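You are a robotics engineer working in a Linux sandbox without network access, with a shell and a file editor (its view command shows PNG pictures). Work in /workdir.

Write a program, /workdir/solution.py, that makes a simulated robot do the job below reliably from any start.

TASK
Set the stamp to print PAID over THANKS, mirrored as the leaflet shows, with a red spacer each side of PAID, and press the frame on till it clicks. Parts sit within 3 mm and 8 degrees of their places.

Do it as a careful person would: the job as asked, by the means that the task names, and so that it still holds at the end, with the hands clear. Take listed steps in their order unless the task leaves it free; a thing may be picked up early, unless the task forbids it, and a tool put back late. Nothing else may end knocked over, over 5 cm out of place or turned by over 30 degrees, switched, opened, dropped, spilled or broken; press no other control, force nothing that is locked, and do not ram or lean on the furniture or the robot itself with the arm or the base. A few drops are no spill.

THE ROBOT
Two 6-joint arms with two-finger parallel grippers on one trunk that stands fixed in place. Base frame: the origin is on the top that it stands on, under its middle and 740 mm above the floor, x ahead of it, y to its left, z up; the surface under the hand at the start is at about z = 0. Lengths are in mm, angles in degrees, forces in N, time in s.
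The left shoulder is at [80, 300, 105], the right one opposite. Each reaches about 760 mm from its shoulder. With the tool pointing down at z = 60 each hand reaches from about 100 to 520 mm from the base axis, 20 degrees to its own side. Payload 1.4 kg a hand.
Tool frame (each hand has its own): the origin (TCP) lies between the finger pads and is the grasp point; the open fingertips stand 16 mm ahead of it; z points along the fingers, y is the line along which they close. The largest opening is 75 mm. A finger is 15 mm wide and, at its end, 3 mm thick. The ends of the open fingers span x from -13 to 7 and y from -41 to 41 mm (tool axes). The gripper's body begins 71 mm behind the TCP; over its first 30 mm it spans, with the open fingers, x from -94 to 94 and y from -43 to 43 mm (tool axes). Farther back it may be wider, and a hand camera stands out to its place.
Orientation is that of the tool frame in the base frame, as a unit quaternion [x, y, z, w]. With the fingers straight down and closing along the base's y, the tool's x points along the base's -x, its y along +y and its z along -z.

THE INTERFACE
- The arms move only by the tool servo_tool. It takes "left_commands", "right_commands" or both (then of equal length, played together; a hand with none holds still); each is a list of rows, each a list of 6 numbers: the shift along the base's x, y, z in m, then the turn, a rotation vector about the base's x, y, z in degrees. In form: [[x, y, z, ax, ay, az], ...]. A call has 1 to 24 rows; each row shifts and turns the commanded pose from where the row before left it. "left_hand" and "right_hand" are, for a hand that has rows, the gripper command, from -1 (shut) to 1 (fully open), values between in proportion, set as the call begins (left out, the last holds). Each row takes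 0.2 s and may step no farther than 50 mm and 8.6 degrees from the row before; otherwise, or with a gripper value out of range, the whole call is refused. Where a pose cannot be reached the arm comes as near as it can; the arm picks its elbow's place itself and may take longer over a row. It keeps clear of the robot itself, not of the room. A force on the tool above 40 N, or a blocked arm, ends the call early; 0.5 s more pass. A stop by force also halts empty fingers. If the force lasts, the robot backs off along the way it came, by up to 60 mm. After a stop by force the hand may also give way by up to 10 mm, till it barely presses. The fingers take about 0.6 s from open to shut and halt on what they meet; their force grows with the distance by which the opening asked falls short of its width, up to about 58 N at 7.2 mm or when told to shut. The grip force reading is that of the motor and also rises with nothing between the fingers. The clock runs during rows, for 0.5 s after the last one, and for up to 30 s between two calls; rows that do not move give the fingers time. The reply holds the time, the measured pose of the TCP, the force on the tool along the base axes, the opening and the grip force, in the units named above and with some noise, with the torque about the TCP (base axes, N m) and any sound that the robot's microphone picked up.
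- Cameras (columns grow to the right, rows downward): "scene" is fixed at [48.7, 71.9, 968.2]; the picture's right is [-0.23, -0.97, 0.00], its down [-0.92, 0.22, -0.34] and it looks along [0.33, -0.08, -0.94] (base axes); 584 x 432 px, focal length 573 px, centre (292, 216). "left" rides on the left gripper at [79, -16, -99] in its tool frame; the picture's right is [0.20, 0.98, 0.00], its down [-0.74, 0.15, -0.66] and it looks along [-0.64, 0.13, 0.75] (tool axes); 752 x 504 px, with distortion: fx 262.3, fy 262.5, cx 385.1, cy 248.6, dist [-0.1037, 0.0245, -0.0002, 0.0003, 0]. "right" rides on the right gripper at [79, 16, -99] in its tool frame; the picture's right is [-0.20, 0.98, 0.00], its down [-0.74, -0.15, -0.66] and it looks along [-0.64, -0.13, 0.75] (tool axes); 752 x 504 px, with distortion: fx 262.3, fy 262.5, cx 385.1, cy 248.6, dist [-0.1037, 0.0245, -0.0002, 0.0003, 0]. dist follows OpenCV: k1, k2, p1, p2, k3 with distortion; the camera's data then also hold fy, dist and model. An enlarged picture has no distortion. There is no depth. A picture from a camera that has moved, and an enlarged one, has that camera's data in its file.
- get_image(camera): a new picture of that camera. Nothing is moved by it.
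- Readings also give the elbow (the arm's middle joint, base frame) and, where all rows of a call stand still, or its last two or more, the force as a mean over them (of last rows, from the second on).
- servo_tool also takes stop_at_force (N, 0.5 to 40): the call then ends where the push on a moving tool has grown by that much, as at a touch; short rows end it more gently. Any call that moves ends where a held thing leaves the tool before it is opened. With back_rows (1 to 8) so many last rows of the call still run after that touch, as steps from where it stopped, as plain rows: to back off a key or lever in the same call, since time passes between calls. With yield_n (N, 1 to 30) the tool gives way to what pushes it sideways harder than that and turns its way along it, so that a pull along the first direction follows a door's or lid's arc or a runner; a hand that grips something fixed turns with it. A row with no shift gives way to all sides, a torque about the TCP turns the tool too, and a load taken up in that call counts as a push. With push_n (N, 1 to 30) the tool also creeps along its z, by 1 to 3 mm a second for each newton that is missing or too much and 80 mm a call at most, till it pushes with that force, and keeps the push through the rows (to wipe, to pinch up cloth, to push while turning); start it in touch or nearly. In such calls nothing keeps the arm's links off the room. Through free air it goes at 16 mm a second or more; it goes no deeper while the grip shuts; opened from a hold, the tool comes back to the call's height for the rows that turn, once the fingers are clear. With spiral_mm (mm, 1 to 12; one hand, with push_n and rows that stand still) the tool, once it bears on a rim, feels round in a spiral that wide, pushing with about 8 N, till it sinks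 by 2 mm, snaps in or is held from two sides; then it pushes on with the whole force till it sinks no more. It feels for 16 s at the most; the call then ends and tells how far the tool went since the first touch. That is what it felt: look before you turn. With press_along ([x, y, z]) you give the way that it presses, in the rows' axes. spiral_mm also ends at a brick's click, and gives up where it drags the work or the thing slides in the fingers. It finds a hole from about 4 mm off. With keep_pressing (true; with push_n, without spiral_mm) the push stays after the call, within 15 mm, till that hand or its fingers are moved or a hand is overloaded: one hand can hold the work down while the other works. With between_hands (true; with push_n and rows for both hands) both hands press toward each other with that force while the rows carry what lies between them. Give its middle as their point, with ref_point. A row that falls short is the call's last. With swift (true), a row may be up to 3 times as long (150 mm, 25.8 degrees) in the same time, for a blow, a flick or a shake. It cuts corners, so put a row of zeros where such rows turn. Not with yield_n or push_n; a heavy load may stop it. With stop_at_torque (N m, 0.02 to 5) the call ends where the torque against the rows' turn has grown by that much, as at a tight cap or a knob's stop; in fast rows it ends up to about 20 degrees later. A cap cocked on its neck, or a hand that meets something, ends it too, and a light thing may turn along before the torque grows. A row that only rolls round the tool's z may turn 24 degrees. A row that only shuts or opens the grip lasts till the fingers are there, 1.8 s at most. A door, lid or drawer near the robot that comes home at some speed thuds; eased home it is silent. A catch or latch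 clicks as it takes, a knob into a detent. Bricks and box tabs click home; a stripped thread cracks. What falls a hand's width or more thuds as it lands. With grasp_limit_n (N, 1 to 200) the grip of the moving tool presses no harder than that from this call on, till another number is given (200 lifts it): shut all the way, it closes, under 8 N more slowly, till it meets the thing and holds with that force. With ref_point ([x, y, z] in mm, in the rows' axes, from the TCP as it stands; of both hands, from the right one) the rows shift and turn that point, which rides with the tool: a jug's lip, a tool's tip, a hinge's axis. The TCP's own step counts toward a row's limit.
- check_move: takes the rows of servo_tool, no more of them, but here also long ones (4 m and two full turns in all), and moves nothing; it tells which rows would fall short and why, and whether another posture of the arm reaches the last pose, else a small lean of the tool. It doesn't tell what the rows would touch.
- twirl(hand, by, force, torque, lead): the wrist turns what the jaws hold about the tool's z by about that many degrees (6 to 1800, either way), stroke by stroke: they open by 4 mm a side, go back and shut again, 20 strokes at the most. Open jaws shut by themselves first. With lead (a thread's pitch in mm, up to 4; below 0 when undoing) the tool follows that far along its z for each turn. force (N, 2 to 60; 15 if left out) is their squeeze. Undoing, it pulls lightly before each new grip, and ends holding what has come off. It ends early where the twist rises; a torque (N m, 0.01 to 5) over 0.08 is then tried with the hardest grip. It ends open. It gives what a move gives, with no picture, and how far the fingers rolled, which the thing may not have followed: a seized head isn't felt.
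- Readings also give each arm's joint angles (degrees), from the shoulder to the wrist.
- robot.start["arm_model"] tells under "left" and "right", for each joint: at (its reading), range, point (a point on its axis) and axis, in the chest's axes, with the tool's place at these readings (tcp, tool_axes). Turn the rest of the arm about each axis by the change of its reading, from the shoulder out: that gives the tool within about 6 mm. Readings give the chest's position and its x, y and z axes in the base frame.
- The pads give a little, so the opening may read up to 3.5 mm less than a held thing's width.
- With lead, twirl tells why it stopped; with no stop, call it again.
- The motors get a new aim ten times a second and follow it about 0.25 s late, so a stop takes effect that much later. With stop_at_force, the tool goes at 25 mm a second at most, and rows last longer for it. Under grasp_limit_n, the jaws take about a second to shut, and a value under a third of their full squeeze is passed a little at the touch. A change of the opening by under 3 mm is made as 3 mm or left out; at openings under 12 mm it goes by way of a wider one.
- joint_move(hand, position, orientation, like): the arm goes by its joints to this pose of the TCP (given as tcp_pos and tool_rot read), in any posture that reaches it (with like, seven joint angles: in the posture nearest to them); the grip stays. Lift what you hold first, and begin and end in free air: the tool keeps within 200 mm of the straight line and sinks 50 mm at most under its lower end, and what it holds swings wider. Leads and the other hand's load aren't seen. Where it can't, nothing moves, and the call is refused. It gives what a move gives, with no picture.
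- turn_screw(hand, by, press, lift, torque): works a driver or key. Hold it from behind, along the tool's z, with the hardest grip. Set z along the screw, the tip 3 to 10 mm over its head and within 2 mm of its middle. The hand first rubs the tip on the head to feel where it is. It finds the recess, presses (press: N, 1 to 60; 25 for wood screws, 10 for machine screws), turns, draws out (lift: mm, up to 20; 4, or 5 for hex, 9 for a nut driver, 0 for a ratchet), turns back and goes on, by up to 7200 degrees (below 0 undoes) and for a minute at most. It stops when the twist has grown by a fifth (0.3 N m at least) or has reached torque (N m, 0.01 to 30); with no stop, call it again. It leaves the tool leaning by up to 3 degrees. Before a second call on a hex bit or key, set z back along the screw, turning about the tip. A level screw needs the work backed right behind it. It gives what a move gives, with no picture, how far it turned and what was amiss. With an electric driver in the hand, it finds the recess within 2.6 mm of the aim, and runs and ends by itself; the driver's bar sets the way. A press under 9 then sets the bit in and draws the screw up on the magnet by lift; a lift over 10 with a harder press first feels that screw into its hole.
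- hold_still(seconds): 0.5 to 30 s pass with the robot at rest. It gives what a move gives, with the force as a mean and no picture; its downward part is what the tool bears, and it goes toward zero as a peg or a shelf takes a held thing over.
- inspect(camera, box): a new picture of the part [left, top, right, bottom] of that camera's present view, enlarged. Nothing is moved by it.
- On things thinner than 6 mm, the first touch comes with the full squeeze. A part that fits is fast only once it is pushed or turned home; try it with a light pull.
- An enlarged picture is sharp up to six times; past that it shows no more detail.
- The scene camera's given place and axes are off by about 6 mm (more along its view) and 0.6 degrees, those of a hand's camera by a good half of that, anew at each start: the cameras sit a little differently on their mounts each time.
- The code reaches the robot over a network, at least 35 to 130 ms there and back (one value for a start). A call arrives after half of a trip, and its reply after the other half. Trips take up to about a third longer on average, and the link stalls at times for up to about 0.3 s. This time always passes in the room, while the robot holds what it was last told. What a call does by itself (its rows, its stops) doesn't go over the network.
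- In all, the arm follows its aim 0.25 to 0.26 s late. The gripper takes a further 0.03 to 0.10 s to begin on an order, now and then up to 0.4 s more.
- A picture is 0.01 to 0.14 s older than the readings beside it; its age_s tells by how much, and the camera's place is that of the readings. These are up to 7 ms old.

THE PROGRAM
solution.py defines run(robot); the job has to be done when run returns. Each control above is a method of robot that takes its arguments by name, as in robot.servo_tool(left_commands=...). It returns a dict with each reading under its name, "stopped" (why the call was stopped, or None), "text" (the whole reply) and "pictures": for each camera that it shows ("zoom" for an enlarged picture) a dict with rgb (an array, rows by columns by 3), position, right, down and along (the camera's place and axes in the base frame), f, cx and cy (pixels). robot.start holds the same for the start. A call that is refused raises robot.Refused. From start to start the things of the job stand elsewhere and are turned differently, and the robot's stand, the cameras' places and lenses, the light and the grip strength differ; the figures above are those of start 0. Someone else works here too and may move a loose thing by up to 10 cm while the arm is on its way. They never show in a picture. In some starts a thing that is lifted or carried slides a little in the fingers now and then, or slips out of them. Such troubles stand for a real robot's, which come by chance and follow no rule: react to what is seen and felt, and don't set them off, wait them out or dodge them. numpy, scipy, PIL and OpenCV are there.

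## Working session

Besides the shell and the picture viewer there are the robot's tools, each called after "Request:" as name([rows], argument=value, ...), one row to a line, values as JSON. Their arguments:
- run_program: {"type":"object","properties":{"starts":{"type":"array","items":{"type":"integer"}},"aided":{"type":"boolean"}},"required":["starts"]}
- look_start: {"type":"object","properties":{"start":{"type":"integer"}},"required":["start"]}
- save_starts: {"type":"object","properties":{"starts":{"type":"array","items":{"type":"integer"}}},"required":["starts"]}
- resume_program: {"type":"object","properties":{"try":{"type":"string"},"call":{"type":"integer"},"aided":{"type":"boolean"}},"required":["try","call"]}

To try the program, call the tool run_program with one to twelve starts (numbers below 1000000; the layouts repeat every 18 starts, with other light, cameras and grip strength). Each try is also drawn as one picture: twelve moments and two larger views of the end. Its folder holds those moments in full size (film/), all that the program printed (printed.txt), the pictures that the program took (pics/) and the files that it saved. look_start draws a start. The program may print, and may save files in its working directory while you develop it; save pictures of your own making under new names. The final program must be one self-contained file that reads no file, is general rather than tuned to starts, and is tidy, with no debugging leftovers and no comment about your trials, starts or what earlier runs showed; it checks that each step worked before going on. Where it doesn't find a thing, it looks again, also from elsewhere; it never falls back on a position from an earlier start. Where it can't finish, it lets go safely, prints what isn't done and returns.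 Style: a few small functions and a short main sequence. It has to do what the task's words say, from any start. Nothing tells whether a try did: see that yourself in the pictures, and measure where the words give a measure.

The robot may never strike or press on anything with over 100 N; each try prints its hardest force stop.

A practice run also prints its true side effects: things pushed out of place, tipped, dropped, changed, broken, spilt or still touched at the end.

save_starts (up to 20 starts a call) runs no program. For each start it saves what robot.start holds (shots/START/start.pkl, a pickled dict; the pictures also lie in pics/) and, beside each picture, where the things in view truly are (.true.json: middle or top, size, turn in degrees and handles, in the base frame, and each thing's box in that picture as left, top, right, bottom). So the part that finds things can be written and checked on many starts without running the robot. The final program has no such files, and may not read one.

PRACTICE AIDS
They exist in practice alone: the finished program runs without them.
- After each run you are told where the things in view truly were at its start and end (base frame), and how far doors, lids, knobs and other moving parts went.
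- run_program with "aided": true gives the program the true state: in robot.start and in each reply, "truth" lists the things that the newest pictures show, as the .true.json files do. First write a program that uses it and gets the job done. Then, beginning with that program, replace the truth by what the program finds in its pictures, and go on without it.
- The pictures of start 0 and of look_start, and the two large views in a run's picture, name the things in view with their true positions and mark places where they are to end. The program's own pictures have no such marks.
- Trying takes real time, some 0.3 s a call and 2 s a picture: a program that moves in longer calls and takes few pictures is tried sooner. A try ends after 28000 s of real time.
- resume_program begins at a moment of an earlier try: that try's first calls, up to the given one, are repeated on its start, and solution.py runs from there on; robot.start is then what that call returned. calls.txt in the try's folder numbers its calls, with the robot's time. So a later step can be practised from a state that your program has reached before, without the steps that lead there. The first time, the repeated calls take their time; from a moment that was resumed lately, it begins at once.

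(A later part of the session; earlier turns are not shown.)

```bash
cd /workdir; cat src/h_stamp.py src/z_main.py; cat exp/ed.py exp/logger.py
```

```text
# ---------------------------------------------------------------- the stamp

ROWS = ((15.5, (SPACER, *"DIAP", SPACER)), (-15.5, "SKNAHT"))  # as seen from above, left to right
DEPTH = 9.2
PARTS = [Thing(name, pose((14 * i - 35.9, y, SHAPES[name].size[2] / 2 - DEPTH)))
         for y, names in ROWS for i, name in enumerate(names)] + [Thing(FRAME, pose((0, 0, 4.4)))]


class Stamp:
    """The mount and the parts that are in it, which are posed in the mount's axes."""

    def __init__(self, bench, arm):
        self.bench, self.arm, self.parts, self.mount = bench, arm, [], Thing(MOUNT, pose())

    def note(self, parts):
        self.parts = parts
        self.mount.shape.fill(parts)

    def locate(self):
        """Find the mount anew. Its x points away from the arm, and keeps to that end once parts are in."""
        seen = approach(self.bench, self.arm, self.bench.named(MOUNT)[0])
        outward = self.mount.T[:3, 0] if self.parts else seen.place - self.arm.foot
        self.mount.T = max(seen.likenesses(), key=lambda T: T[:3, 0] @ outward)

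    def sight(self, reach=4):
        """Look at the mount past the fingers and what they hold."""
        view, tilt = self.arm.look(self.mount.place, 54 + reach, hiding=True), 2 if reach > 10 else .3
        if not follow(view, self.mount, reach, (10, 10, 10, tilt, tilt, 4)):
            raise Setback("the mount is not where it was")
        if reach > 10:
            self.arm.level(self.mount)
            self.bench.named(MOUNT)[0].T = self.mount.T
        return self.arm.view(view.picture, hiding=True)

    def overlook(self):
        """A view of the whole mount from above."""
        travel(self.bench, self.arm, *(self.mount.T @ pose((x, 0, 66)) @ DOWN @ turn(y=lean)
                                       for lean, x in product((0, 15, -15), (40, 10))), gap=None if self.arm.load else 75)
        return self.sight(22)

    def find(self, view, part):
        """The block as it stands at or a little beyond its place in the channel, or None."""
        fits = [fit(view, part.shape, self.mount.T @ part.T @ pose((x, 0, 0)), (.6, .4, .25, .15), (3, .3, .02, .02, .02, .02))
                for x in range(0, 11, 2)]
        T, share = max(fits, key=lambda result: result[1])
        if part.name == SPACER:
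            likeness = np.mean(view.sample(view.pixels(apply(T, GRID[10:-10, 12:-12] - 2.5 * Z)))[..., 1] > .6)
        else:
            face = view.sample(view.pixels(apply(T, GRID)), ink_map(view, T[:3, 3]))
            likeness = cv2.matchTemplate(face, TEMPLATES[part.name], cv2.TM_CCOEFF_NORMED).max()
        debug("  find", part.name, offset(self.mount.T @ part.T, T)[:2], round(share, 2), round(likeness, 2))
        if share > .4 and likeness > .65:
            return Thing(part.name, pose((apply(inv(self.mount.T), T[:3, 3])[0], *part.place[1:])))

    def review(self):
        """Look into the channels, and note the blocks up to the first that is not in its place."""
        view, parts = self.overlook(), []
        view.screens.append((self.mount.T, self.mount.shape.own_boxes))
        for part in PARTS[:-1]:
            block = self.find(view, part)
            if block is None:
                break
            parts.append(block)
            view.screens.append((self.mount.T @ block.T, block.shape.boxes))
        self.note(parts)

    def closed(self):
        """Whether the frame is seen to lie flat on the mount."""
        view, place = self.overlook(), self.mount.T @ PARTS[-1].T
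        view.screens += [(self.mount.T @ part.T, part.shape.boxes) for part in self.parts[:-1]]
        T, share = fit(view, SHAPES[FRAME], place)
        debug("closed", offset(place, T), share)
        return share > .45 and (abs(offset(place, T)) < (3, 3, 3, 8, 8, 8)).all()

    def miss(self, slot):
        """Where the load is, seen from a pose in the mount's axes."""
        return offset(self.mount.T @ slot, self.arm.carried().T)

    def tool(self, slot):
        return self.mount.T @ slot @ inv(self.arm.load.T)

    def shift(self, by):
        """Move the hand along the mount's axes, and look."""
        self.arm.move(pose(self.mount.T[:3, :3] @ by) @ self.arm.pose, 3)
        self.sight()

    def align(self, slot, tolerance):
        """Bring the load through free air to a pose in the mount's axes."""
        arm, gain = self.arm, 1
        for _ in range(7):
            arm.move(nudge(arm.carried().T, gain * offset(arm.carried().T, self.mount.T @ slot)) @ inv(arm.load.T), 8)
            self.sight(6)
            debug("align", self.miss(slot), arm.force)
            if (abs(self.miss(slot)) < tolerance).all():
                return
            if self.miss(slot)[2] > 3 and arm.force[2] > 5:
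                raise Setback(f"the {arm.load.name} is held up above its place")
            gain = .75

    def release(self, slot):
        part = Thing(self.arm.load.name, slot)
        let_go(self.arm, 8)
        self.note(self.parts + [part])


def sink(stamp, slot, height):
    """Lower the load till it is this high over its slot, steering while it is above the rim. Tells how high it ends."""
    for _ in range(7):
        _, y, z = stamp.miss(slot)[:3]
        debug("sink", stamp.miss(slot), stamp.arm.force, round(height, 1))
        if z < height + 1.5:
            break
        stamp.shift((0, -.7 * y * (z > DEPTH - 2), max(height - z, -6) * (stamp.arm.force[2] < 4.5)))
    return stamp.miss(slot)[2]


def close_up(stamp, slot):
    """Slide the load along its row till it meets the neighbour. Gives how far the hand is held back."""
    lag = 0
    for _ in range(7):
        x = stamp.miss(slot)[0]
        debug("close", stamp.miss(slot), stamp.arm.force, round(lag, 1))
        if x < .8 or lag > 8:
            break
        step = min(x + 2, 6)
        stamp.shift((-step, 0, 0))
        lag += step - (x - stamp.miss(slot)[0])
    return lag


def seat(stamp, slot):
    """Bring the held block down beside its neighbour and up against it. The last of a row has to meet it above the rim."""
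    arm, row = stamp.arm, [p.place[0] + 14 for p in stamp.parts if p.place[1] == slot[1, 3]]
    beside = pose((max(row + [slot[0, 3]]) + 4.5, *slot[1:3, 3]))
    travel(stamp.bench, arm, stamp.tool(raised(beside, HOVER)))
    check_load(arm)
    stamp.sight(22)
    stamp.align(raised(beside, 30), (3, 3, 4, 2, 2, 2))
    stamp.align(raised(beside, 13.5), (2, .9, 2.3, 2, 2, 1.5))
    lag = close_up(stamp, slot) if len(row) == 5 else 0
    height = np.clip(2 - apply(slot @ inv(arm.load.T), hand_points(14))[:, 2].min(), 1.5, 4)
    if sink(stamp, slot, height) > 6:
        stamp.shift((lag + 1, 0, 0))
        raise Setback(f"the {arm.load.name} did not enter the channel")
    if len(row) < 5:
        close_up(stamp, slot)
    stamp.release(slot)
    stamp.review()


def cap(stamp, slot):
    """Lower the held frame over the blocks and press it till it clicks."""
    arm, middle = stamp.arm, np.mean([part.place[0] for part in stamp.parts])
    travel(stamp.bench, arm, *(stamp.tool(slot @ pose((x, y, HOVER))) for x, y in product((10, -20), (85, -85))))
    check_load(arm)
    stamp.sight(22)
    stamp.align(slot @ pose((middle, 0, 34)), (2, 2, 4, 2, 2, 1.5))
    stamp.align(slot @ pose((middle, 0, 20)), (.7, .6, 2, 1.5, 1.5, .6))
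    arm.heard = ""
    for _ in range(12):
        x, y, z = stamp.miss(slot)[:3]
        debug("cap", stamp.miss(slot), arm.force)
        if z < 6:
            break
        stamp.shift((.7 * (middle - x), -.7 * y, -4 * (arm.force[2] < 4)))
    else:
        raise Setback("the frame does not go over the blocks")
    for force in (8, 16, 24, 30):
        arm.play([[0] * 6] * 12, push_n=force, press_along=[0, 0, -1])
        debug("press", force, stamp.miss(slot), arm.force, arm.heard)
        if "snap" in arm.heard or "click" in arm.heard:
            return stamp.release(slot)
    raise Setback("the frame did not click")


# ---------------------------------------------------------------- the job


def look_for(bench, arms, *names):
    """Unless such a thing is known, survey the table anew, from other poses each time."""
    if not bench.named(*names):
        bench.things, swing = bench.named(MOUNT), next(bench.swings)
        park(bench, arms[0])
        for arm in arms[::-1]:
            survey(bench, arm, swing)
        debug("things", *[f"{t.name}{t.place.round().astype(int).tolist()}{'' if t.upright else '*'}" for t in bench.things])
    if not bench.named(*names):
        raise Setback(f"no {names[0]} is in sight")


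def pick_up(bench, arms, name, slot, swap):
    """Take the part, or else a block that has to be stood up to be read."""
    left, right = arms
    look_for(bench, arms, name, *[UNREAD] * (name in GLYPHS))
    thing = min(bench.named(name) or bench.named(UNREAD), key=lambda t: (not t.upright, left.place_of(t.place)[0]))
    arm = left if (left.place_of(thing.place)[0] < max(410, right.place_of(thing.place)[0])) != swap else right
    park(bench, arms[arm is left])
    thing = approach(bench, arm, thing)
    debug("take", arm.name, thing.name, thing.place, round(thing.T[2, 2], 2))
    if thing.name in (name, UNREAD):
        take(bench, arm, thing, choose_grip(bench, arm, left, thing, slot))


def back_off(arms):
    for arm in arms:
        if arm.pose[2, 3] < 85:
            with suppress(Slip):
                lift(arm, 40)


def fit_next(bench, arms, stamp, unsure):
    """Get the next part to the left hand, by way of the table if need be, and put it in."""
    (left, right), count, swap, misses, setbacks = arms, len(stamp.parts), False, 0, []
    for _ in range(40):
        try:
            if unsure:
                look_for(bench, arms, MOUNT)
                park(bench, right)
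                stamp.locate()
                unsure = left.holds(FRAME)
                if not unsure:
                    stamp.review()
            if len(stamp.parts) > count:
                return
            part, holder = PARTS[len(stamp.parts)], next((arm for arm in arms if arm.load), None)
            place = stamp.mount.T @ part.T
            ready = seating(bench, left, left.load, place) if left.holds(part.name) and misses < 3 else None
            if ready is not None:
                left.load.T, swap, misses = ready, False, misses + 1
                (cap if part.name == FRAME else seat)(stamp, part.T)
                unsure = False
            elif holder:
                set_down(bench, holder, left)
                swap, misses = False, 0
            else:
                pick_up(bench, arms, part.name, place, swap)
        except Setback as setback:
            setbacks.append(setback)
            back_off(arms)
            swap ^= isinstance(setback, OutOfReach)
            unsure = len(stamp.parts) < len(PARTS)
            if len(setbacks) > 8:
                raise
    raise Setback("too many steps were needed")


def withdraw(bench, arms):
    """Set down whatever is still held, and take the hands clear."""
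    for arm in arms:
        with suppress(Setback):
            if arm.load:
                set_down(bench, arm, arms[0])
        park(bench, arm)
        with suppress(Slip):
            if arm.load:
                lower(arm, 150)
                let_go(arm)


def run(robot):
    arms, bench = [Arm(robot, name) for name in ("left", "right")], Bench()
    stamp = Stamp(bench, arms[0])
    try:
        for arm in arms:
            calibrate(arm)
            park(bench, arm)
        while len(stamp.parts) < len(PARTS):
            fit_next(bench, arms, stamp, unsure=not stamp.parts)
        if not stamp.closed():
            raise Setback("the frame has clicked but is not seen to lie flat")
        print("Done: the blocks are in and the frame has clicked.")
    except (Setback, robot.Refused) as reason:
        print(f"Not done: {reason}. Still to go in: {', '.join(part.name for part in PARTS[len(stamp.parts):]) or 'nothing'}.")
    withdraw(bench, arms)
def sub(f,a,b,n=1):
    f='/workdir/src/'+f if '/' not in f else f
    s=open(f).read(); assert s.count(a)>=1,(f,a); assert n==0 or s.count(a)==n,(f,a,s.count(a)); open(f,'w').write(s.replace(a,b))
def func(f,name,new):
    """replace a top-level function or class"""
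    import re
    f='/workdir/src/'+f; s=open(f).read()
    m=re.search(r'^(def|class) %s\b.*?(?=^\S|\Z)'%name,s,re.S|re.M); assert m,name
    tail='\n\n' if m.end()<len(s) else ''
    open(f,'w').write(s[:m.start()]+(new.strip('\n')+'\n'+tail if new else '')+s[m.end():])
def meth(f,name,new):
    import re
    f='/workdir/src/'+f; s=open(f).read()
    m=re.search(r'^    def %s\b.*?\n(?=\n    \S|\n\n\S|\Z)'%name,s,re.S|re.M); assert m,name
    open(f,'w').write(s[:m.start()]+(new.strip('\n')+'\n' if new else '')+s[m.end()+(0 if new else 1):])


# ---- development harness
import pickle, traceback, time as _time
np.set_printoptions(suppress=True, precision=2, linewidth=200)
LOG = []; DBG = open('dbg.txt', 'w')
def tname(t):
    n = t['name']; return SPACER if 'spacer' in n else n[7].upper() if n.startswith('letter') else MOUNT if 'mount' in n else FRAME if 'frame' in n else n
class Spy:
    def __init__(s, r):
        s._r = r; s.start = r.start
        if 'arm_model' not in r.start or len(r.start.get('pictures', {})) < 3:
            s.start = {**r.hold_still(seconds=.5), **{'arm_model': {'left': {'at': [0.38, 25.74, 0.0, 76.85, 78.7, 89.69, 0.37], 'range': [[-148.0, 173.0], [-88.0, 118.0], [0.0, 0.0], [2.0, 175.0], [-88.0, 88.0], [2.0, 178.0], [-118.0, 118.0]], 'point': [[60.0, 300.0, -40.9], [80.0, 299.8, 0.0], [80.0, 299.8, 0.0], [194.6, 299.1, 237.8], [446.8, 297.4, 243.0], [484.6, 297.2, 168.1], [444.4, 297.3, 133.7]], 'axis': [[0.0, 0.0, -1.0], [0.0066, 1.0, 0.0], [0.0, 0.0, 0.0], [0.0066, 1.0, 0.0], [0.0066, 1.0, 0.0], [0.9997, -0.0066, -0.0225], [0.0225, 0.0053, 0.9997]], 'slides': [False, False, False, False, False, False, False], 'tcp': [397.4, 296.6, 3.7], 'tool_axes': [[-0.9997, 0.0001, 0.0225], [0.0, 1.0, -0.0053], [-0.0225, -0.0053, -0.9997]]}, 'right': {'at':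 [0.41, 26.57, 0.0, 73.86, 81.37, 89.66, 0.29], 'range': [[-148.0, 173.0], [-88.0, 118.0], [0.0, 0.0], [2.0, 175.0], [-88.0, 88.0], [2.0, 178.0], [-118.0, 118.0]], 'point': [[60.0, -300.0, -40.9], [80.0, -299.8, 0.0], [80.0, -299.8, 0.0], [198.1, -299.0, 236.2], [449.9, -297.2, 250.8], [487.0, -297.0, 175.6], [446.5, -297.0, 141.6]], 'axis': [[0.0, 0.0, 1.0], [-0.0071, 1.0, 0.0], [0.0, 0.0, 0.0], [-0.0071, 1.0, 0.0], [-0.0071, 1.0, 0.0], [-0.9995, -0.0071, 0.0313], [-0.0314, 0.0058, -0.9995]], 'slides': [False, False, False, False, False, False, False], 'tcp': [398.4, -296.4, 12.0], 'tool_axes': [[-0.9995, -0.002, 0.0313], [-0.0018, 1.0, 0.0058], [-0.0314, 0.0058, -0.9995]]}}, 'chest position': [-0.1, 0.1, 104.9], 'chest axes': [[1.0, 0.0, 0.0], [0.0, 1.0, 0.0], [0.0, 0.0, 1.0]]}}; s.start['pictures'] = {c: r.get_image(camera=c)['pictures'][c] for c in ('left', 'right')}
        pass; s.Refused = r.Refused; s.truth = r.start.get('truth'); s.n = 0; s._log('start', {}, s.start)
    def _log(s, kind, kw, r):
        e = {k: v for k, v in r.items() if k != 'pictures'}; e['kind'] = kind; e['args'] = kw; e['n'] = s.n; s.n += 1
        e['pics'] = {c: {k: v for k, v in p.items() if k != 'rgb'} for c, p in (r.get('pictures') or {}).items()}
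        if r.get('truth'): s.truth = r['truth']
        s.last = r; LOG.append(e)
    def __getattr__(s, name):
        f = getattr(s._r, name)
        def g(**kw):
            r = f(**kw); s._log(name, kw, r); return r
        return g
def note(**kw): LOG[-1].setdefault('notes', {}).update(kw)
_look = Arm.look
def _look2(self, *a, **k):
    v = _look(self, *a, **k); v.n = LOG[-1]['n']; note(T=v.T, screens=v.screens, tool=self.pose, arm=self.name); return v
Arm.look = _look2
def debug(*a):
    print(LOG[-1]['n'], *[' '.join('%5.1f' % x for x in b) + ' |' if isinstance(b, np.ndarray) else b for b in a], file=DBG, flush=True)
def _init(self, m):
    Exception.__init__(self, m); debug('SETBACK', m); SETBACKS.append(m)
    if len(SETBACKS) > 20: raise RuntimeError('too many setbacks')
SETBACKS = []
_choose = choose_grip
def choose_grip(bench, arm, left, thing, slot):
    try: return _choose(bench, arm, left, thing, slot)
    except OutOfReach:
        note(state=dict(things=[(t.name, t.T) for t in bench.things], ground=np.packbits(bench.ground), step=np.packbits(bench.step), thing=bench.things.index(thing), slot=slot, arm=arm.name,
                        arms={a.name: (a.tilts, a.joints, a.reading, a.gap) for a in (arm, left)})); raise
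Setback.__init__ = _init
_fit = fit; _last = [None]
def fit(view, shape, T, *a, **k):
    r = _fit(view, shape, T, *a, **k); _last[0] = r; return r
def _note(view, name, val):
    d = LOG[getattr(view, 'n', -1)].setdefault('notes', {}); d['fit%s%d' % (name, len(d))] = val
_follow = follow
def follow(view, thing, *a, **k):
    r = _follow(view, thing, *a, **k); _note(view, thing.name, _last[0])
    if not r: debug('follow failed', thing.name, round(_last[0][1], 2))
    return r
_identify = identify
def identify(view, kind, point):
    name, T = _identify(view, kind, point); _note(view, name or kind, (T, _fit(view, SHAPES[name], T, (.15,))[1] if name else 0)); LOG[view.n]['notes']['spot'] = (kind, point); return name, T
_run = run
def run(robot):
    spy = Spy(robot); t0 = _time.process_time()
    try: _run(spy)
    except Exception as e: traceback.print_exc(file=DBG); DBG.flush(); print(repr(e))
    finally:
        pickle.dump(LOG, open('log.pkl', 'wb')); print('calls', spy.n, 'cpu', round(_time.process_time() - t0))
```

```bash
cd /workdir; cat build.py; cat exp/dev.py exp/last.py exp/ghosts.py exp/st.py exp/calls.py exp/multi.py; ls exp runs | head -120
```

```text
import sys,glob
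parts=sorted(glob.glob('/workdir/src/[a-y]_*.py'))
args=sys.argv[1:]
if args==['final']: parts+=['/workdir/src/z_main.py']
elif not args: parts+=['/workdir/src/z_main.py','/workdir/exp/logger.py']
else: parts+=['/workdir/exp/'+a for a in args]+['/workdir/exp/logger.py']
s=''.join(open(p).read() for p in parts); compile(s,'solution.py','exec'); open('/workdir/solution.py','w').write(s); print(len(s.splitlines()),'lines')
import pickle,glob,time,sys,json
import numpy as np
np.set_printoptions(suppress=True,precision=2,linewidth=220)
for f in sorted(glob.glob('/workdir/src/[a-y]_*.py')): exec(compile(open(f).read(),f,'exec'))
import os
if os.path.exists('/workdir/pics/m.png'): os.remove('/workdir/pics/m.png')
def rundir(run):
    a,_,b=str(run).partition(':'); return glob.glob(f'/workdir/runs/{int(a):03d}_start{b or "*"}')[0]
def load(run):
    L=pickle.load(open(rundir(run)+'/log.pkl','rb'))
    F=sorted([f for f in glob.glob(rundir(run)+'/pics/*.png') if '/000_' not in f],key=lambda f:int(f.split('/')[-1].split('_')[0]))
    for e,f in zip([e for e in L[1:] if e['pics']][::-1],F[::-1]): e['file']=f
    return L
def pic(run,e):
    (c,p),=e['pics'].items(); f=e['file']; return dict(p,rgb=np.ascontiguousarray(cv2.imread(f)[...,::-1]))
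def mkview(run,e):
    p=pic(run,e); v=View(p,e['notes']['T'],e['notes']['screens']); v.rgb=p['rgb']; return v
def draw(v,name,T,im=None,k=1,col=(0,255,0)):
    im=cv2.resize(v.rgb[...,::-1],None,fx=k,fy=k,interpolation=cv2.INTER_CUBIC) if im is None else im
    P,D,L,w=(SHAPES[name] if isinstance(name,str) else name).edges(apply(inv(T),v.eye)); P=L[np.arange(len(L)),w.argmax(1)]; P=apply(T,P); P=P[v.shows(P)]
    for p in (v.pixels(P)+.5)*k-.5: cv2.circle(im,(int(p[0]*16),int(p[1]*16)),16,col,-1,cv2.LINE_AA,4)
    return im
def sheet(ims,c,f='/workdir/pics/m.png',s=1):
    h=max(i.shape[0] for i in ims);w=max(i.shape[1] for i in ims)
    ims=[cv2.copyMakeBorder(i,0,h-i.shape[0],0,w-i.shape[1],0) for i in ims]
    while len(ims)%c: ims.append(ims[0]*0)
    cv2.imwrite(f,cv2.resize(np.vstack([np.hstack(ims[i:i+c]) for i in range(0,len(ims),c)]),None,fx=s,fy=s,interpolation=cv2.INTER_AREA))
def tname(t):
    n=t['name']; return SPACER if 'spacer' in n else n[7].upper() if n.startswith('letter') else MOUNT if 'mount' in n else FRAME if 'frame' in n else None
def rd(e,h): return pose(e[h+'_tcp_pos'],Rotation.from_quat(e[h+'_tool_rot']).as_matrix())
# every seat attempt: estimate at the end of sinking vs truth
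from dev import *
import re
pre=sys.argv[1]; allrows=len(sys.argv)>2
for d in sorted(glob.glob(f'/workdir/runs/{pre}*')):
    L=pickle.load(open(d+'/log.pkl','rb')); lines=[l.split() for l in open(d+'/dbg.txt') if l[0].isdigit()]
    i=0
    while i<len(lines):
        if lines[i][1] in('sink','close'):
            j=i
            while j<len(lines) and lines[j][1] in('sink','close'): j+=1
            seq=lines[i:j]; last=seq[0][1]=='close'; fail=j<len(lines) and lines[j][1]=='SETBACK'
            if last or fail or allrows:
                sinks=[l for l in seq if l[1]=='sink']
                out=[]
                for l in (sinks[0],sinks[-1]) if sinks else ():
                    n=int(l[0]); est=np.array(l[2:8],float); tr=L[n]['truth']; m=[t for t in tr if tname(t)==MOUNT][0]
                    M=pose(m['centre'],rot(z=m['yaw'])); B=[(apply(inv(M),t['centre']),t) for t in tr if tname(t) not in(None,MOUNT,FRAME)]
                    B=[(p,t) for p,t in B if abs(p[0])<60 and abs(p[1])<30 and p[2]>10]
                    if (np.array(m['centre'][:2])-[60,300])@M[:2,0]<0: B=[(p*[-1,-1,1],t) for p,t in B]
                    row=[b for b in B if b[0][1]<0] or B; p,t=max(row,key=lambda b:b[0][0])
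                    dy=(t['yaw']-m['yaw']+90)%180-90
                    out.append('est %4.1f %4.1f %4.1f r%4.1f p%4.1f w%4.1f tru %4.1f %4.1f %4.1f t%d w%2d'%(*est,(p[0]+35.9+7)%14-7,(abs(p[1])-15.5)*np.sign(p[1]),p[2]-(19 if tname(t)==SPACER else 21),t['tilt'],dy))
                n0=int([l for l in lines[:i] if l[1]=='load'][-1][0]); nt=L[n0]['notes']; H=inv(nt['tool'])@[v for k,v in nt.items() if k.startswith('fit')][0][0]
                out=out[-1:]+['hand %5.1f %4.1f %4.1f lean %4.1f gap %.1f'%(*H[:3,3],np.degrees(np.arctan(H[0,2]/H[2,2])),L[n0-1].get('left_finger_gap',0))]
                print(d[-7:].split('t')[-1],seq[0][0],(tname(t) or '')[:2],'FAIL' if fail else 'ok  ',' -> '.join(out))
            i=j
        else: i+=1
# spots whose result matches no true thing
from dev import *
ims=[]
for d in sorted(glob.glob(f'/workdir/runs/{sys.argv[1]}*')):
    run=d.split('/')[-1].replace('_start',':'); L=load(run); cnt=[0,0,0]
    for e in L:
        nt=e.get('notes',{})
        if 'spot' not in nt: continue
        kind,p=nt['spot']; k,(T,sh)=[(k,v) for k,v in nt.items() if k.startswith('fit')][0]; name=k[3:].rstrip('0123456789')
        tr=[(apart(np.array(t['centre']),T[:3,3]),tname(t)) for t in e['truth'] if tname(t)]; dist,tn=min(tr,default=(999,None))
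        cnt[0]+=1; cls='miss' if sh==0 and dist<28 else 'none' if sh==0 else 'ghost' if not any(dd<28 and (n==name or name==UNREAD and len(n)==1) for dd,n in tr) else None
        if cls==sys.argv[2]:
            cnt[1]+=1
            if cnt[1]<=int(sys.argv[3]):
                v=mkview(run,e); im=draw(v,name,T) if sh else np.ascontiguousarray(v.rgb[...,::-1]); uv=v.pixels(p); cv2.circle(im,tuple(map(int,uv)),6,(0,0,255),2); h=int(v.scale(p)*(SHAPES[name].radius+14))
                im=cv2.resize(cv2.getRectSubPix(im,(2*h,2*h),tuple(map(float,uv))),(190,190),interpolation=cv2.INTER_AREA)
                cv2.putText(im,f'{run[4:]}:{e["n"]} {name[:3]} {sh:.2f}',(3,14),0,.5,(0,255,255),2); cv2.putText(im,'%d %d'%tuple(p[:2]),(3,184),0,.5,(0,255,255),2); ims.append(im)
    print(run,cnt[:2],end='; ')
sheet(ims[:48],8)
from dev import *
class Fake:
    def __init__(s,start): s.start=start
    def check_move(s,**k): return {'text':'ok'}
def restore(run,i=0):
    L=load(run); st=[e['notes']['state'] for e in L if 'state' in e.get('notes',{})][i]
    start=pickle.load(open(f'/workdir/shots/{int(run.split(":")[1])%18}/start.pkl','rb')); r=Fake(start)
    arms={n:Arm(r,n) for n in ('left','right')}
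    for n,(tilts,j,rdg,gap) in st['arms'].items(): a=arms[n]; a.tilts,a.joints,a.reading,a.gap=tilts,j,rdg,gap
    b=Bench(); b.things=[Thing(n,T) for n,T in st['things']]; sh=TABLE.shape[:2]
    b.ground=np.unpackbits(st['ground'])[:sh[0]*sh[1]].reshape(sh)>0; b.step=np.unpackbits(st['step'])[:sh[0]*sh[1]].reshape(sh)>0
    return b,arms,st
def picture(b,extra=()):
    h=b.heights(16); free=room(~b.step&~b.solid()&(h==0)); im=np.zeros(h.shape+(3,),'u1'); im[b.ground]=(90,90,90); im[b.solid()]=(60,0,60); im[h>0]+=np.array((0,0,120),'u1'); im[b.step]=(0,255,255); im[free>22]=(0,160,0)
    for p in extra: im[cells(p)]=255
    im=cv2.resize(im[::-1,::-1],None,fx=2,fy=2,interpolation=0); H,W=h.shape
    for t in b.things:
        i,j=cells(t.place); cv2.putText(im,str(t.name)[:2],(int(2*(W-j))-8,int(2*(H-i))+5),0,.5,(255,255,255),1)
    return im[300:900,250:1050]
if __name__=='__main__':
    b,arms,st=restore(sys.argv[1]); thing=b.things[st['thing']]; arm=arms[st['arm']]; left=arms['left']
    heights=b.heights(3,thing)
    op=[g for g in grips(thing) if fits(arm,g,28,heights,thing.foot)]; print(len(op))
    for g in op[:3]: print(len(list(staging(b,arm,left,in_hand(thing,g),[Z],st['slot'],thing))))
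    cv2.imwrite('/workdir/pics/m.png',picture(b))
# calls.py run lo-hi [thing]
from dev import *
L=load(sys.argv[1]); lo,hi=map(int,sys.argv[2].split('-')); who=sys.argv[3:] 
for e in L[lo:hi+1]:
    a=e['args']
    if e['kind']=='servo_tool':
        h='left' if 'left_commands' in a else 'right'
        c=np.array(a[h+'_commands']); print(e['n'],h[0],len(c),(c.sum(0)*[1000,1000,1000,1,1,1]).round(1),'' if a.get(h+'_hand') is None else 'g%.0f'%((a[h+'_hand']+1)*37.5),e[h+'_tcp_pos'],e[h+'_finger_gap'],e[h+'_ft_force'],e['stopped'] or '',[l for l in e['text'].splitlines() if 'sound' in l or 'hear' in l or 'click' in l or 'thud' in l] or '')
    elif e['kind']=='check_move': print(e['n'],'check',e['text'][:150])
    elif e['pics'] and who and e.get('truth'): print('   ',e['n'],[(tname(t),t['centre'],t['yaw'],t.get('tilt')) for t in e['truth'] if tname(t) in who])
# multi.py RUN s:n s:n ... crops around the noted fit
from dev import *
run=sys.argv[1]; ims=[]; cache={}; c=6; W=250
for a in sys.argv[2:]:
    if a.startswith('c='): c=int(a[2:]); continue
    if a.startswith('w='): W=int(a[2:]); continue
    s,n=a.split(':'); r=f'{run}:{s}'
    if r not in cache: cache={r:load(r)}
    e=cache[r][int(n)]; v=mkview(r,e); k,(T,sh)=[(k,val) for k,val in e['notes'].items() if k.startswith('fit')][0]; name=k[3:].rstrip('0123456789')
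    im=draw(v,name,T); uv=v.pixels(T[:3,3]); h=int(v.scale(T[:3,3])*(SHAPES[name].radius+7))
    im=cv2.resize(cv2.getRectSubPix(im,(2*h,2*h),tuple(map(float,uv))),(W,W),interpolation=cv2.INTER_AREA if 2*h>W else cv2.INTER_CUBIC)
    cv2.putText(im,f'{a} {name[:3]} {sh:.2f}',(3,16),0,.55,(0,255,255),2); ims.append(im)
sheet(ims,c)
exp:
a1.py
an1.py
an2.py
an3.py
b1.py
base.py
bundle.py
c1.py
c2.py
c3.py
calls.py
camshift.pkl
cm.py
cm2.py
cm3.py
cm4.py
col1.py
cover.py
cover_set.py
dev.py
e1.py
e2.py
e3.py
e4.py
ed.py
ghosts.py
handeval.py
handset.py
harvest.py
head.py
inhand.py
keep.pkl
kin0.py
last.py
lay.py
lean.py
logger.py
multi.py
near.py
o1.py
obs7.pkl
raw.py
rect1.py
reid.py
seats.py
sel.pkl
short.py
show.py
slips.py
st.py
survey_sol.py
t1.py
t10.py
t11.py
t12.py
t13.py
t14.py
t15.py
t16.py
t2.py
t3.py
t4.py
t5.py
t6.py
t7.py
t8.py
t9.py
v1.py
vis0.py
wr.py
wr2.py
x1.py
x2.py
x_probe.py
x_probe2.py
xcommon.py

runs:
002_start0
003_start4
004_start0
004_start10
005_start10
006_start1
007_start0
007_start1
007_start12
007_start13
007_start14
007_start17
007_start2
007_start5
007_start7
007_start9
008_start2
009_start5
010_start4
011_start9
012_start9
013_start9
014_start9
015_start7
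015_start9
016_start1
016_start5
016_start7
016_start9
017_start1
017_start2
017_start3
017_start5
017_start7
017_start9
018_start1
018_start11
018_start16
018_start3
018_start5
018_start9
```

```bash
cd /workdir; for d in runs/023_start*; do echo "== $d $(grep -h calls $d/printed.txt | head -1)"; grep -E "SETBACK|Traceback|Error" $d/dbg.txt | cut -c1-110 | head -12; done
```

```text
== runs/023_start15 calls 1227 cpu 410
155 SETBACK the spacer did not enter the channel
191 SETBACK the spacer did not enter the channel
292 SETBACK the right hand has no grip on the D
323 SETBACK the D is not in the fingers
434 SETBACK the unread block is not where it was
634 SETBACK the D is not in the fingers
728 SETBACK no D is in sight
828 SETBACK the D is not where it was
980 SETBACK the D is not in the fingers
1076 SETBACK no D is in sight
1223 SETBACK the right hand has no grip on the D
== runs/023_start19 calls 691 cpu 177
574 SETBACK the right hand has no grip on the spacer
585 SETBACK the left arm has no way there
603 SETBACK the right hand has no grip on the spacer
614 SETBACK the left arm has no way there
630 SETBACK the right hand has no grip on the spacer
642 SETBACK the left arm has no way there
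660 SETBACK the right hand has no grip on the spacer
671 SETBACK the left arm has no way there
688 SETBACK the right hand has no grip on the spacer
== runs/023_start20 calls 1039 cpu 230
702 SETBACK the spacer did not enter the channel
743 SETBACK the spacer did not enter the channel
827 SETBACK the unread block is not where it was
856 SETBACK the unread block is not where it was
874 SETBACK the unread block is not where it was
888 SETBACK the P is not where it was
900 SETBACK the P is not where it was
1018 SETBACK the unread block is not where it was
1036 SETBACK the P is not where it was
== runs/023_start21 calls 271 cpu 78
206 SETBACK the right arm has no way there
213 SETBACK the left arm has no way there
222 SETBACK the right arm has no way there
229 SETBACK the left arm has no way there
238 SETBACK the right arm has no way there
245 SETBACK the left arm has no way there
254 SETBACK the right arm has no way there
261 SETBACK the left arm has no way there
270 SETBACK the right arm has no way there
== runs/023_start22 calls 1202 cpu 281
161 SETBACK the spacer is not where it was
177 SETBACK the spacer is not where it was
347 SETBACK the D is held up above its place
499 SETBACK the A is not in the fingers
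750 SETBACK the spacer did not enter the channel
790 SETBACK the spacer did not enter the channel
830 SETBACK the spacer did not enter the channel
892 SETBACK the A is held up above its place
1009 SETBACK no P is in sight
1050 SETBACK the A is held up above its place
1068 SETBACK the A is held up above its place
1087 SETBACK the A is held up above its place
== runs/023_start23 calls 1509 cpu 521
104 SETBACK the mount is not where it was
820 SETBACK the K is not where it was
837 SETBACK the K is not where it was
981 SETBACK the K is not where it was
996 SETBACK the K is not where it was
1091 SETBACK the K is not where it was
1161 SETBACK the left arm has no way there
1183 SETBACK the K is not where it was
1320 SETBACK the K is not where it was
1414 SETBACK the K is not where it was
1485 SETBACK the left arm has no way there
1506 SETBACK the K is not where it was
== runs/023_start25 calls 1673 cpu 430
216 SETBACK the unread block is not where it was
852 SETBACK the spacer is not in the fingers
1037 SETBACK the spacer did not enter the channel
1080 SETBACK the spacer did not enter the channel
1137 SETBACK the unread block is not in the fingers
1221 SETBACK the unread block is not in the fingers
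1282 SETBACK the P is not where it was
1493 SETBACK no P is in sight
1582 SETBACK no P is in sight
1672 SETBACK no P is in sight
== runs/023_start27 calls 1184 cpu 357
520 SETBACK the spacer did not enter the channel
635 SETBACK no P is in sight
729 SETBACK the P is not where it was
786 SETBACK the spacer did not enter the channel
824 SETBACK the P is not where it was
913 SETBACK no P is in sight
1002 SETBACK no P is in sight
1090 SETBACK no P is in sight
1183 SETBACK no P is in sight
== runs/023_start30 calls 1302 cpu 249
274 SETBACK the I is held up above its place
310 SETBACK the I did not enter the channel
328 SETBACK the I is held up above its place
== runs/023_start35 calls 1492 cpu 350
137 SETBACK the spacer is not in the fingers
293 SETBACK the D is not where it was
533 SETBACK the A did not enter the channel
748 SETBACK the spacer did not enter the channel
856 SETBACK the unread block is not in the fingers
882 SETBACK the spacer is not in the fingers
989 SETBACK the spacer is not in the fingers
1102 SETBACK the spacer is not in the fingers
1254 SETBACK the spacer did not enter the channel
1301 SETBACK the spacer did not enter the channel
1350 SETBACK the spacer did not enter the channel
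1464 SETBACK the A is held up above its place
== runs/023_start6 calls 350 cpu 89
283 SETBACK the left arm has no way there
292 SETBACK the right arm has no way there
299 SETBACK the left arm has no way there
308 SETBACK the right arm has no way there
315 SETBACK the left arm has no way there
324 SETBACK the right arm has no way there
331 SETBACK the left arm has no way there
340 SETBACK the right arm has no way there
347 SETBACK the left arm has no way there
== runs/023_start8 calls 1736 cpu 367
116 SETBACK the spacer is not where it was
277 SETBACK the D is not where it was
753 SETBACK the spacer did not enter the channel
797 SETBACK the spacer did not enter the channel
837 SETBACK the spacer did not enter the channel
1023 SETBACK the K is not where it was
1083 SETBACK the unread block is not where it was
1184 SETBACK the P is not where it was
1265 SETBACK the N is held up above its place
1373 SETBACK no spacer is in sight
```

```bash
cd /workdir/exp; python last.py 023 | cut -c1-170
```

```text
15 139 sp FAIL est  5.3 -0.3  6.7 r-0.6 p-0.9 w 0.3 tru -6.7  0.0  0.0 t7 w 0 -> hand   0.8 -1.3 20.7 lean -12.0 gap 13.7
15 175 sp FAIL est  2.5  0.1  7.2 r-0.4 p-0.6 w 0.3 tru  4.1  0.3  0.0 t7 w-1 -> hand   0.7 -1.2 20.7 lean -12.0 gap 13.7
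20 682 sp FAIL est  1.2  0.3  8.6 r 0.6 p-0.3 w-0.6 tru  1.0  0.6  8.0 t1 w-1 -> hand  -1.1  0.0 21.5 lean  6.3 gap 14.3
20 719 sp FAIL est  0.9  0.7  9.6 r 1.1 p-2.0 w-0.7 tru -0.3  0.8 10.0 t3 w-1 -> hand  -1.4  0.1 22.0 lean  6.8 gap 14.3
22 730 sp FAIL est  0.9  0.5  8.1 r-0.9 p-0.7 w-0.2 tru -0.1 -0.1  8.0 t3 w-1 -> hand  -1.2  0.1 22.7 lean  6.3 gap 14.0
22 770 sp FAIL est  1.1 -1.2  8.4 r-1.7 p-1.2 w 0.0 tru -0.0 -1.1  8.0 t4 w-1 -> hand  -1.2  0.1 22.8 lean  6.4 gap 14.0
22 810 sp FAIL est  0.8  0.2  8.3 r-0.3 p-0.9 w-0.2 tru -0.1 -0.1  8.0 t3 w-1 -> hand  -1.2  0.1 22.8 lean  6.5 gap 14.0
23 697 sp ok   est  2.7 -0.4  4.3 r 0.3 p-1.9 w 0.0 tru  1.0 -1.0  4.0 t3 w 0 -> hand   0.8  0.5 25.3 lean 20.7 gap 13.8
25 1017 sp FAIL est  0.8  0.3  8.5 r 0.6 p-0.8 w-0.2 tru  0.5  0.3  8.0 t1 w 0 -> hand  -2.9 -0.0 22.1 lean  5.9 gap 14.1
25 1060 sp FAIL est  1.0 -0.0 10.2 r 0.1 p-0.3 w-0.3 tru  0.7 -0.3 10.0 t2 w-1 -> hand  -2.9  0.0 22.2 lean  6.0 gap 14.1
27 498 sp FAIL est  1.1 -0.4  8.2 r-1.0 p-1.5 w 0.2 tru -0.1 -0.1  8.0 t3 w 0 -> hand  -3.0  0.2 23.3 lean  7.7 gap 13.9
27 764 sp FAIL est  0.2 -0.4  8.7 r-0.3 p-0.1 w 0.1 tru -0.1 -0.1  8.0 t2 w 0 -> hand  -2.0 -0.2 22.1 lean  6.8 gap 13.9
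30 294 I FAIL est  5.4  1.6  6.3 r 0.9 p-0.2 w-0.1 tru  1.3  0.4  7.0 t1 w12 -> hand   8.6 -1.7 15.5 lean -0.2 gap 14.9
30 656 sp ok   est  2.3  0.5  2.7 r-0.0 p-1.5 w-0.5 tru  0.5  1.1  3.0 t175 w 0 -> hand  -3.1  0.3 27.4 lean -6.5 gap 13.9
30 1190 T ok   est  1.3  0.7  2.0 r 0.8 p-3.4 w 0.3 tru -0.6  0.6  4.0 t6 w 0 -> hand   2.3  0.2 18.8 lean -23.8 gap 13.9
35 517 A FAIL est  5.0 -0.3  7.8 r-0.7 p-0.7 w-0.1 tru  4.3  0.7  8.0 t2 w-19 -> hand   3.9  0.2 16.6 lean -0.7 gap 17.4
35 730 sp FAIL est  0.9 -1.0  9.0 r-0.7 p-0.9 w-0.0 tru  0.3 -0.4  7.0 t4 w-1 -> hand  -0.4 -0.6 21.2 lean  4.1 gap 13.9
35 1230 sp FAIL est  2.3 -0.5  8.3 r 0.1 p-2.2 w 0.3 tru  0.3 -0.4  8.0 t5 w 0 -> hand  -1.5  0.6 23.7 lean  8.1 gap 13.9
35 1279 sp FAIL est  2.4  0.6  7.6 r-0.7 p-1.5 w 0.1 tru  0.4  0.6  8.0 t4 w 0 -> hand  -1.6  0.5 23.9 lean  8.1 gap 13.9
35 1328 sp FAIL est  2.9 -1.5  8.0 r-1.6 p-3.9 w 0.2 tru  0.3 -1.4  9.0 t6 w 0 -> hand  -1.7  0.5 24.0 lean  8.3 gap 13.9
8 733 sp FAIL est  1.1  0.7  7.1 r 0.4 p-1.2 w-0.0 tru -0.7  0.6  7.0 t2 w 0 -> hand  -1.7 -0.0 24.2 lean  6.9 gap 14.0
8 773 sp FAIL est  1.3  0.3  7.5 r 0.5 p-1.8 w-0.3 tru  0.1  0.0  7.0 t3 w-1 -> hand  -1.7  0.0 24.3 lean  7.1 gap 14.0
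8 815 sp FAIL est  1.2  0.3  7.0 r 0.3 p-1.0 w-0.0 tru  0.1  0.0  7.0 t2 w 0 -> hand  -1.8  0.0 24.4 lean  7.1 gap 14.0
8 907 sp ok   est  2.4  0.1  1.5 r 0.7 p-1.7 w-0.4 tru  0.9 -0.6  1.0 t3 w-1 -> hand  -0.5  0.1 24.4 lean  6.6 gap 14.0
8 1630 T ok   est  0.9  0.7  1.9 r-0.4 p-2.1 w 0.1 tru  0.9  0.4  0.0 t1 w 0 -> hand   3.2 -0.0 17.9 lean  0.2 gap 14.3
```

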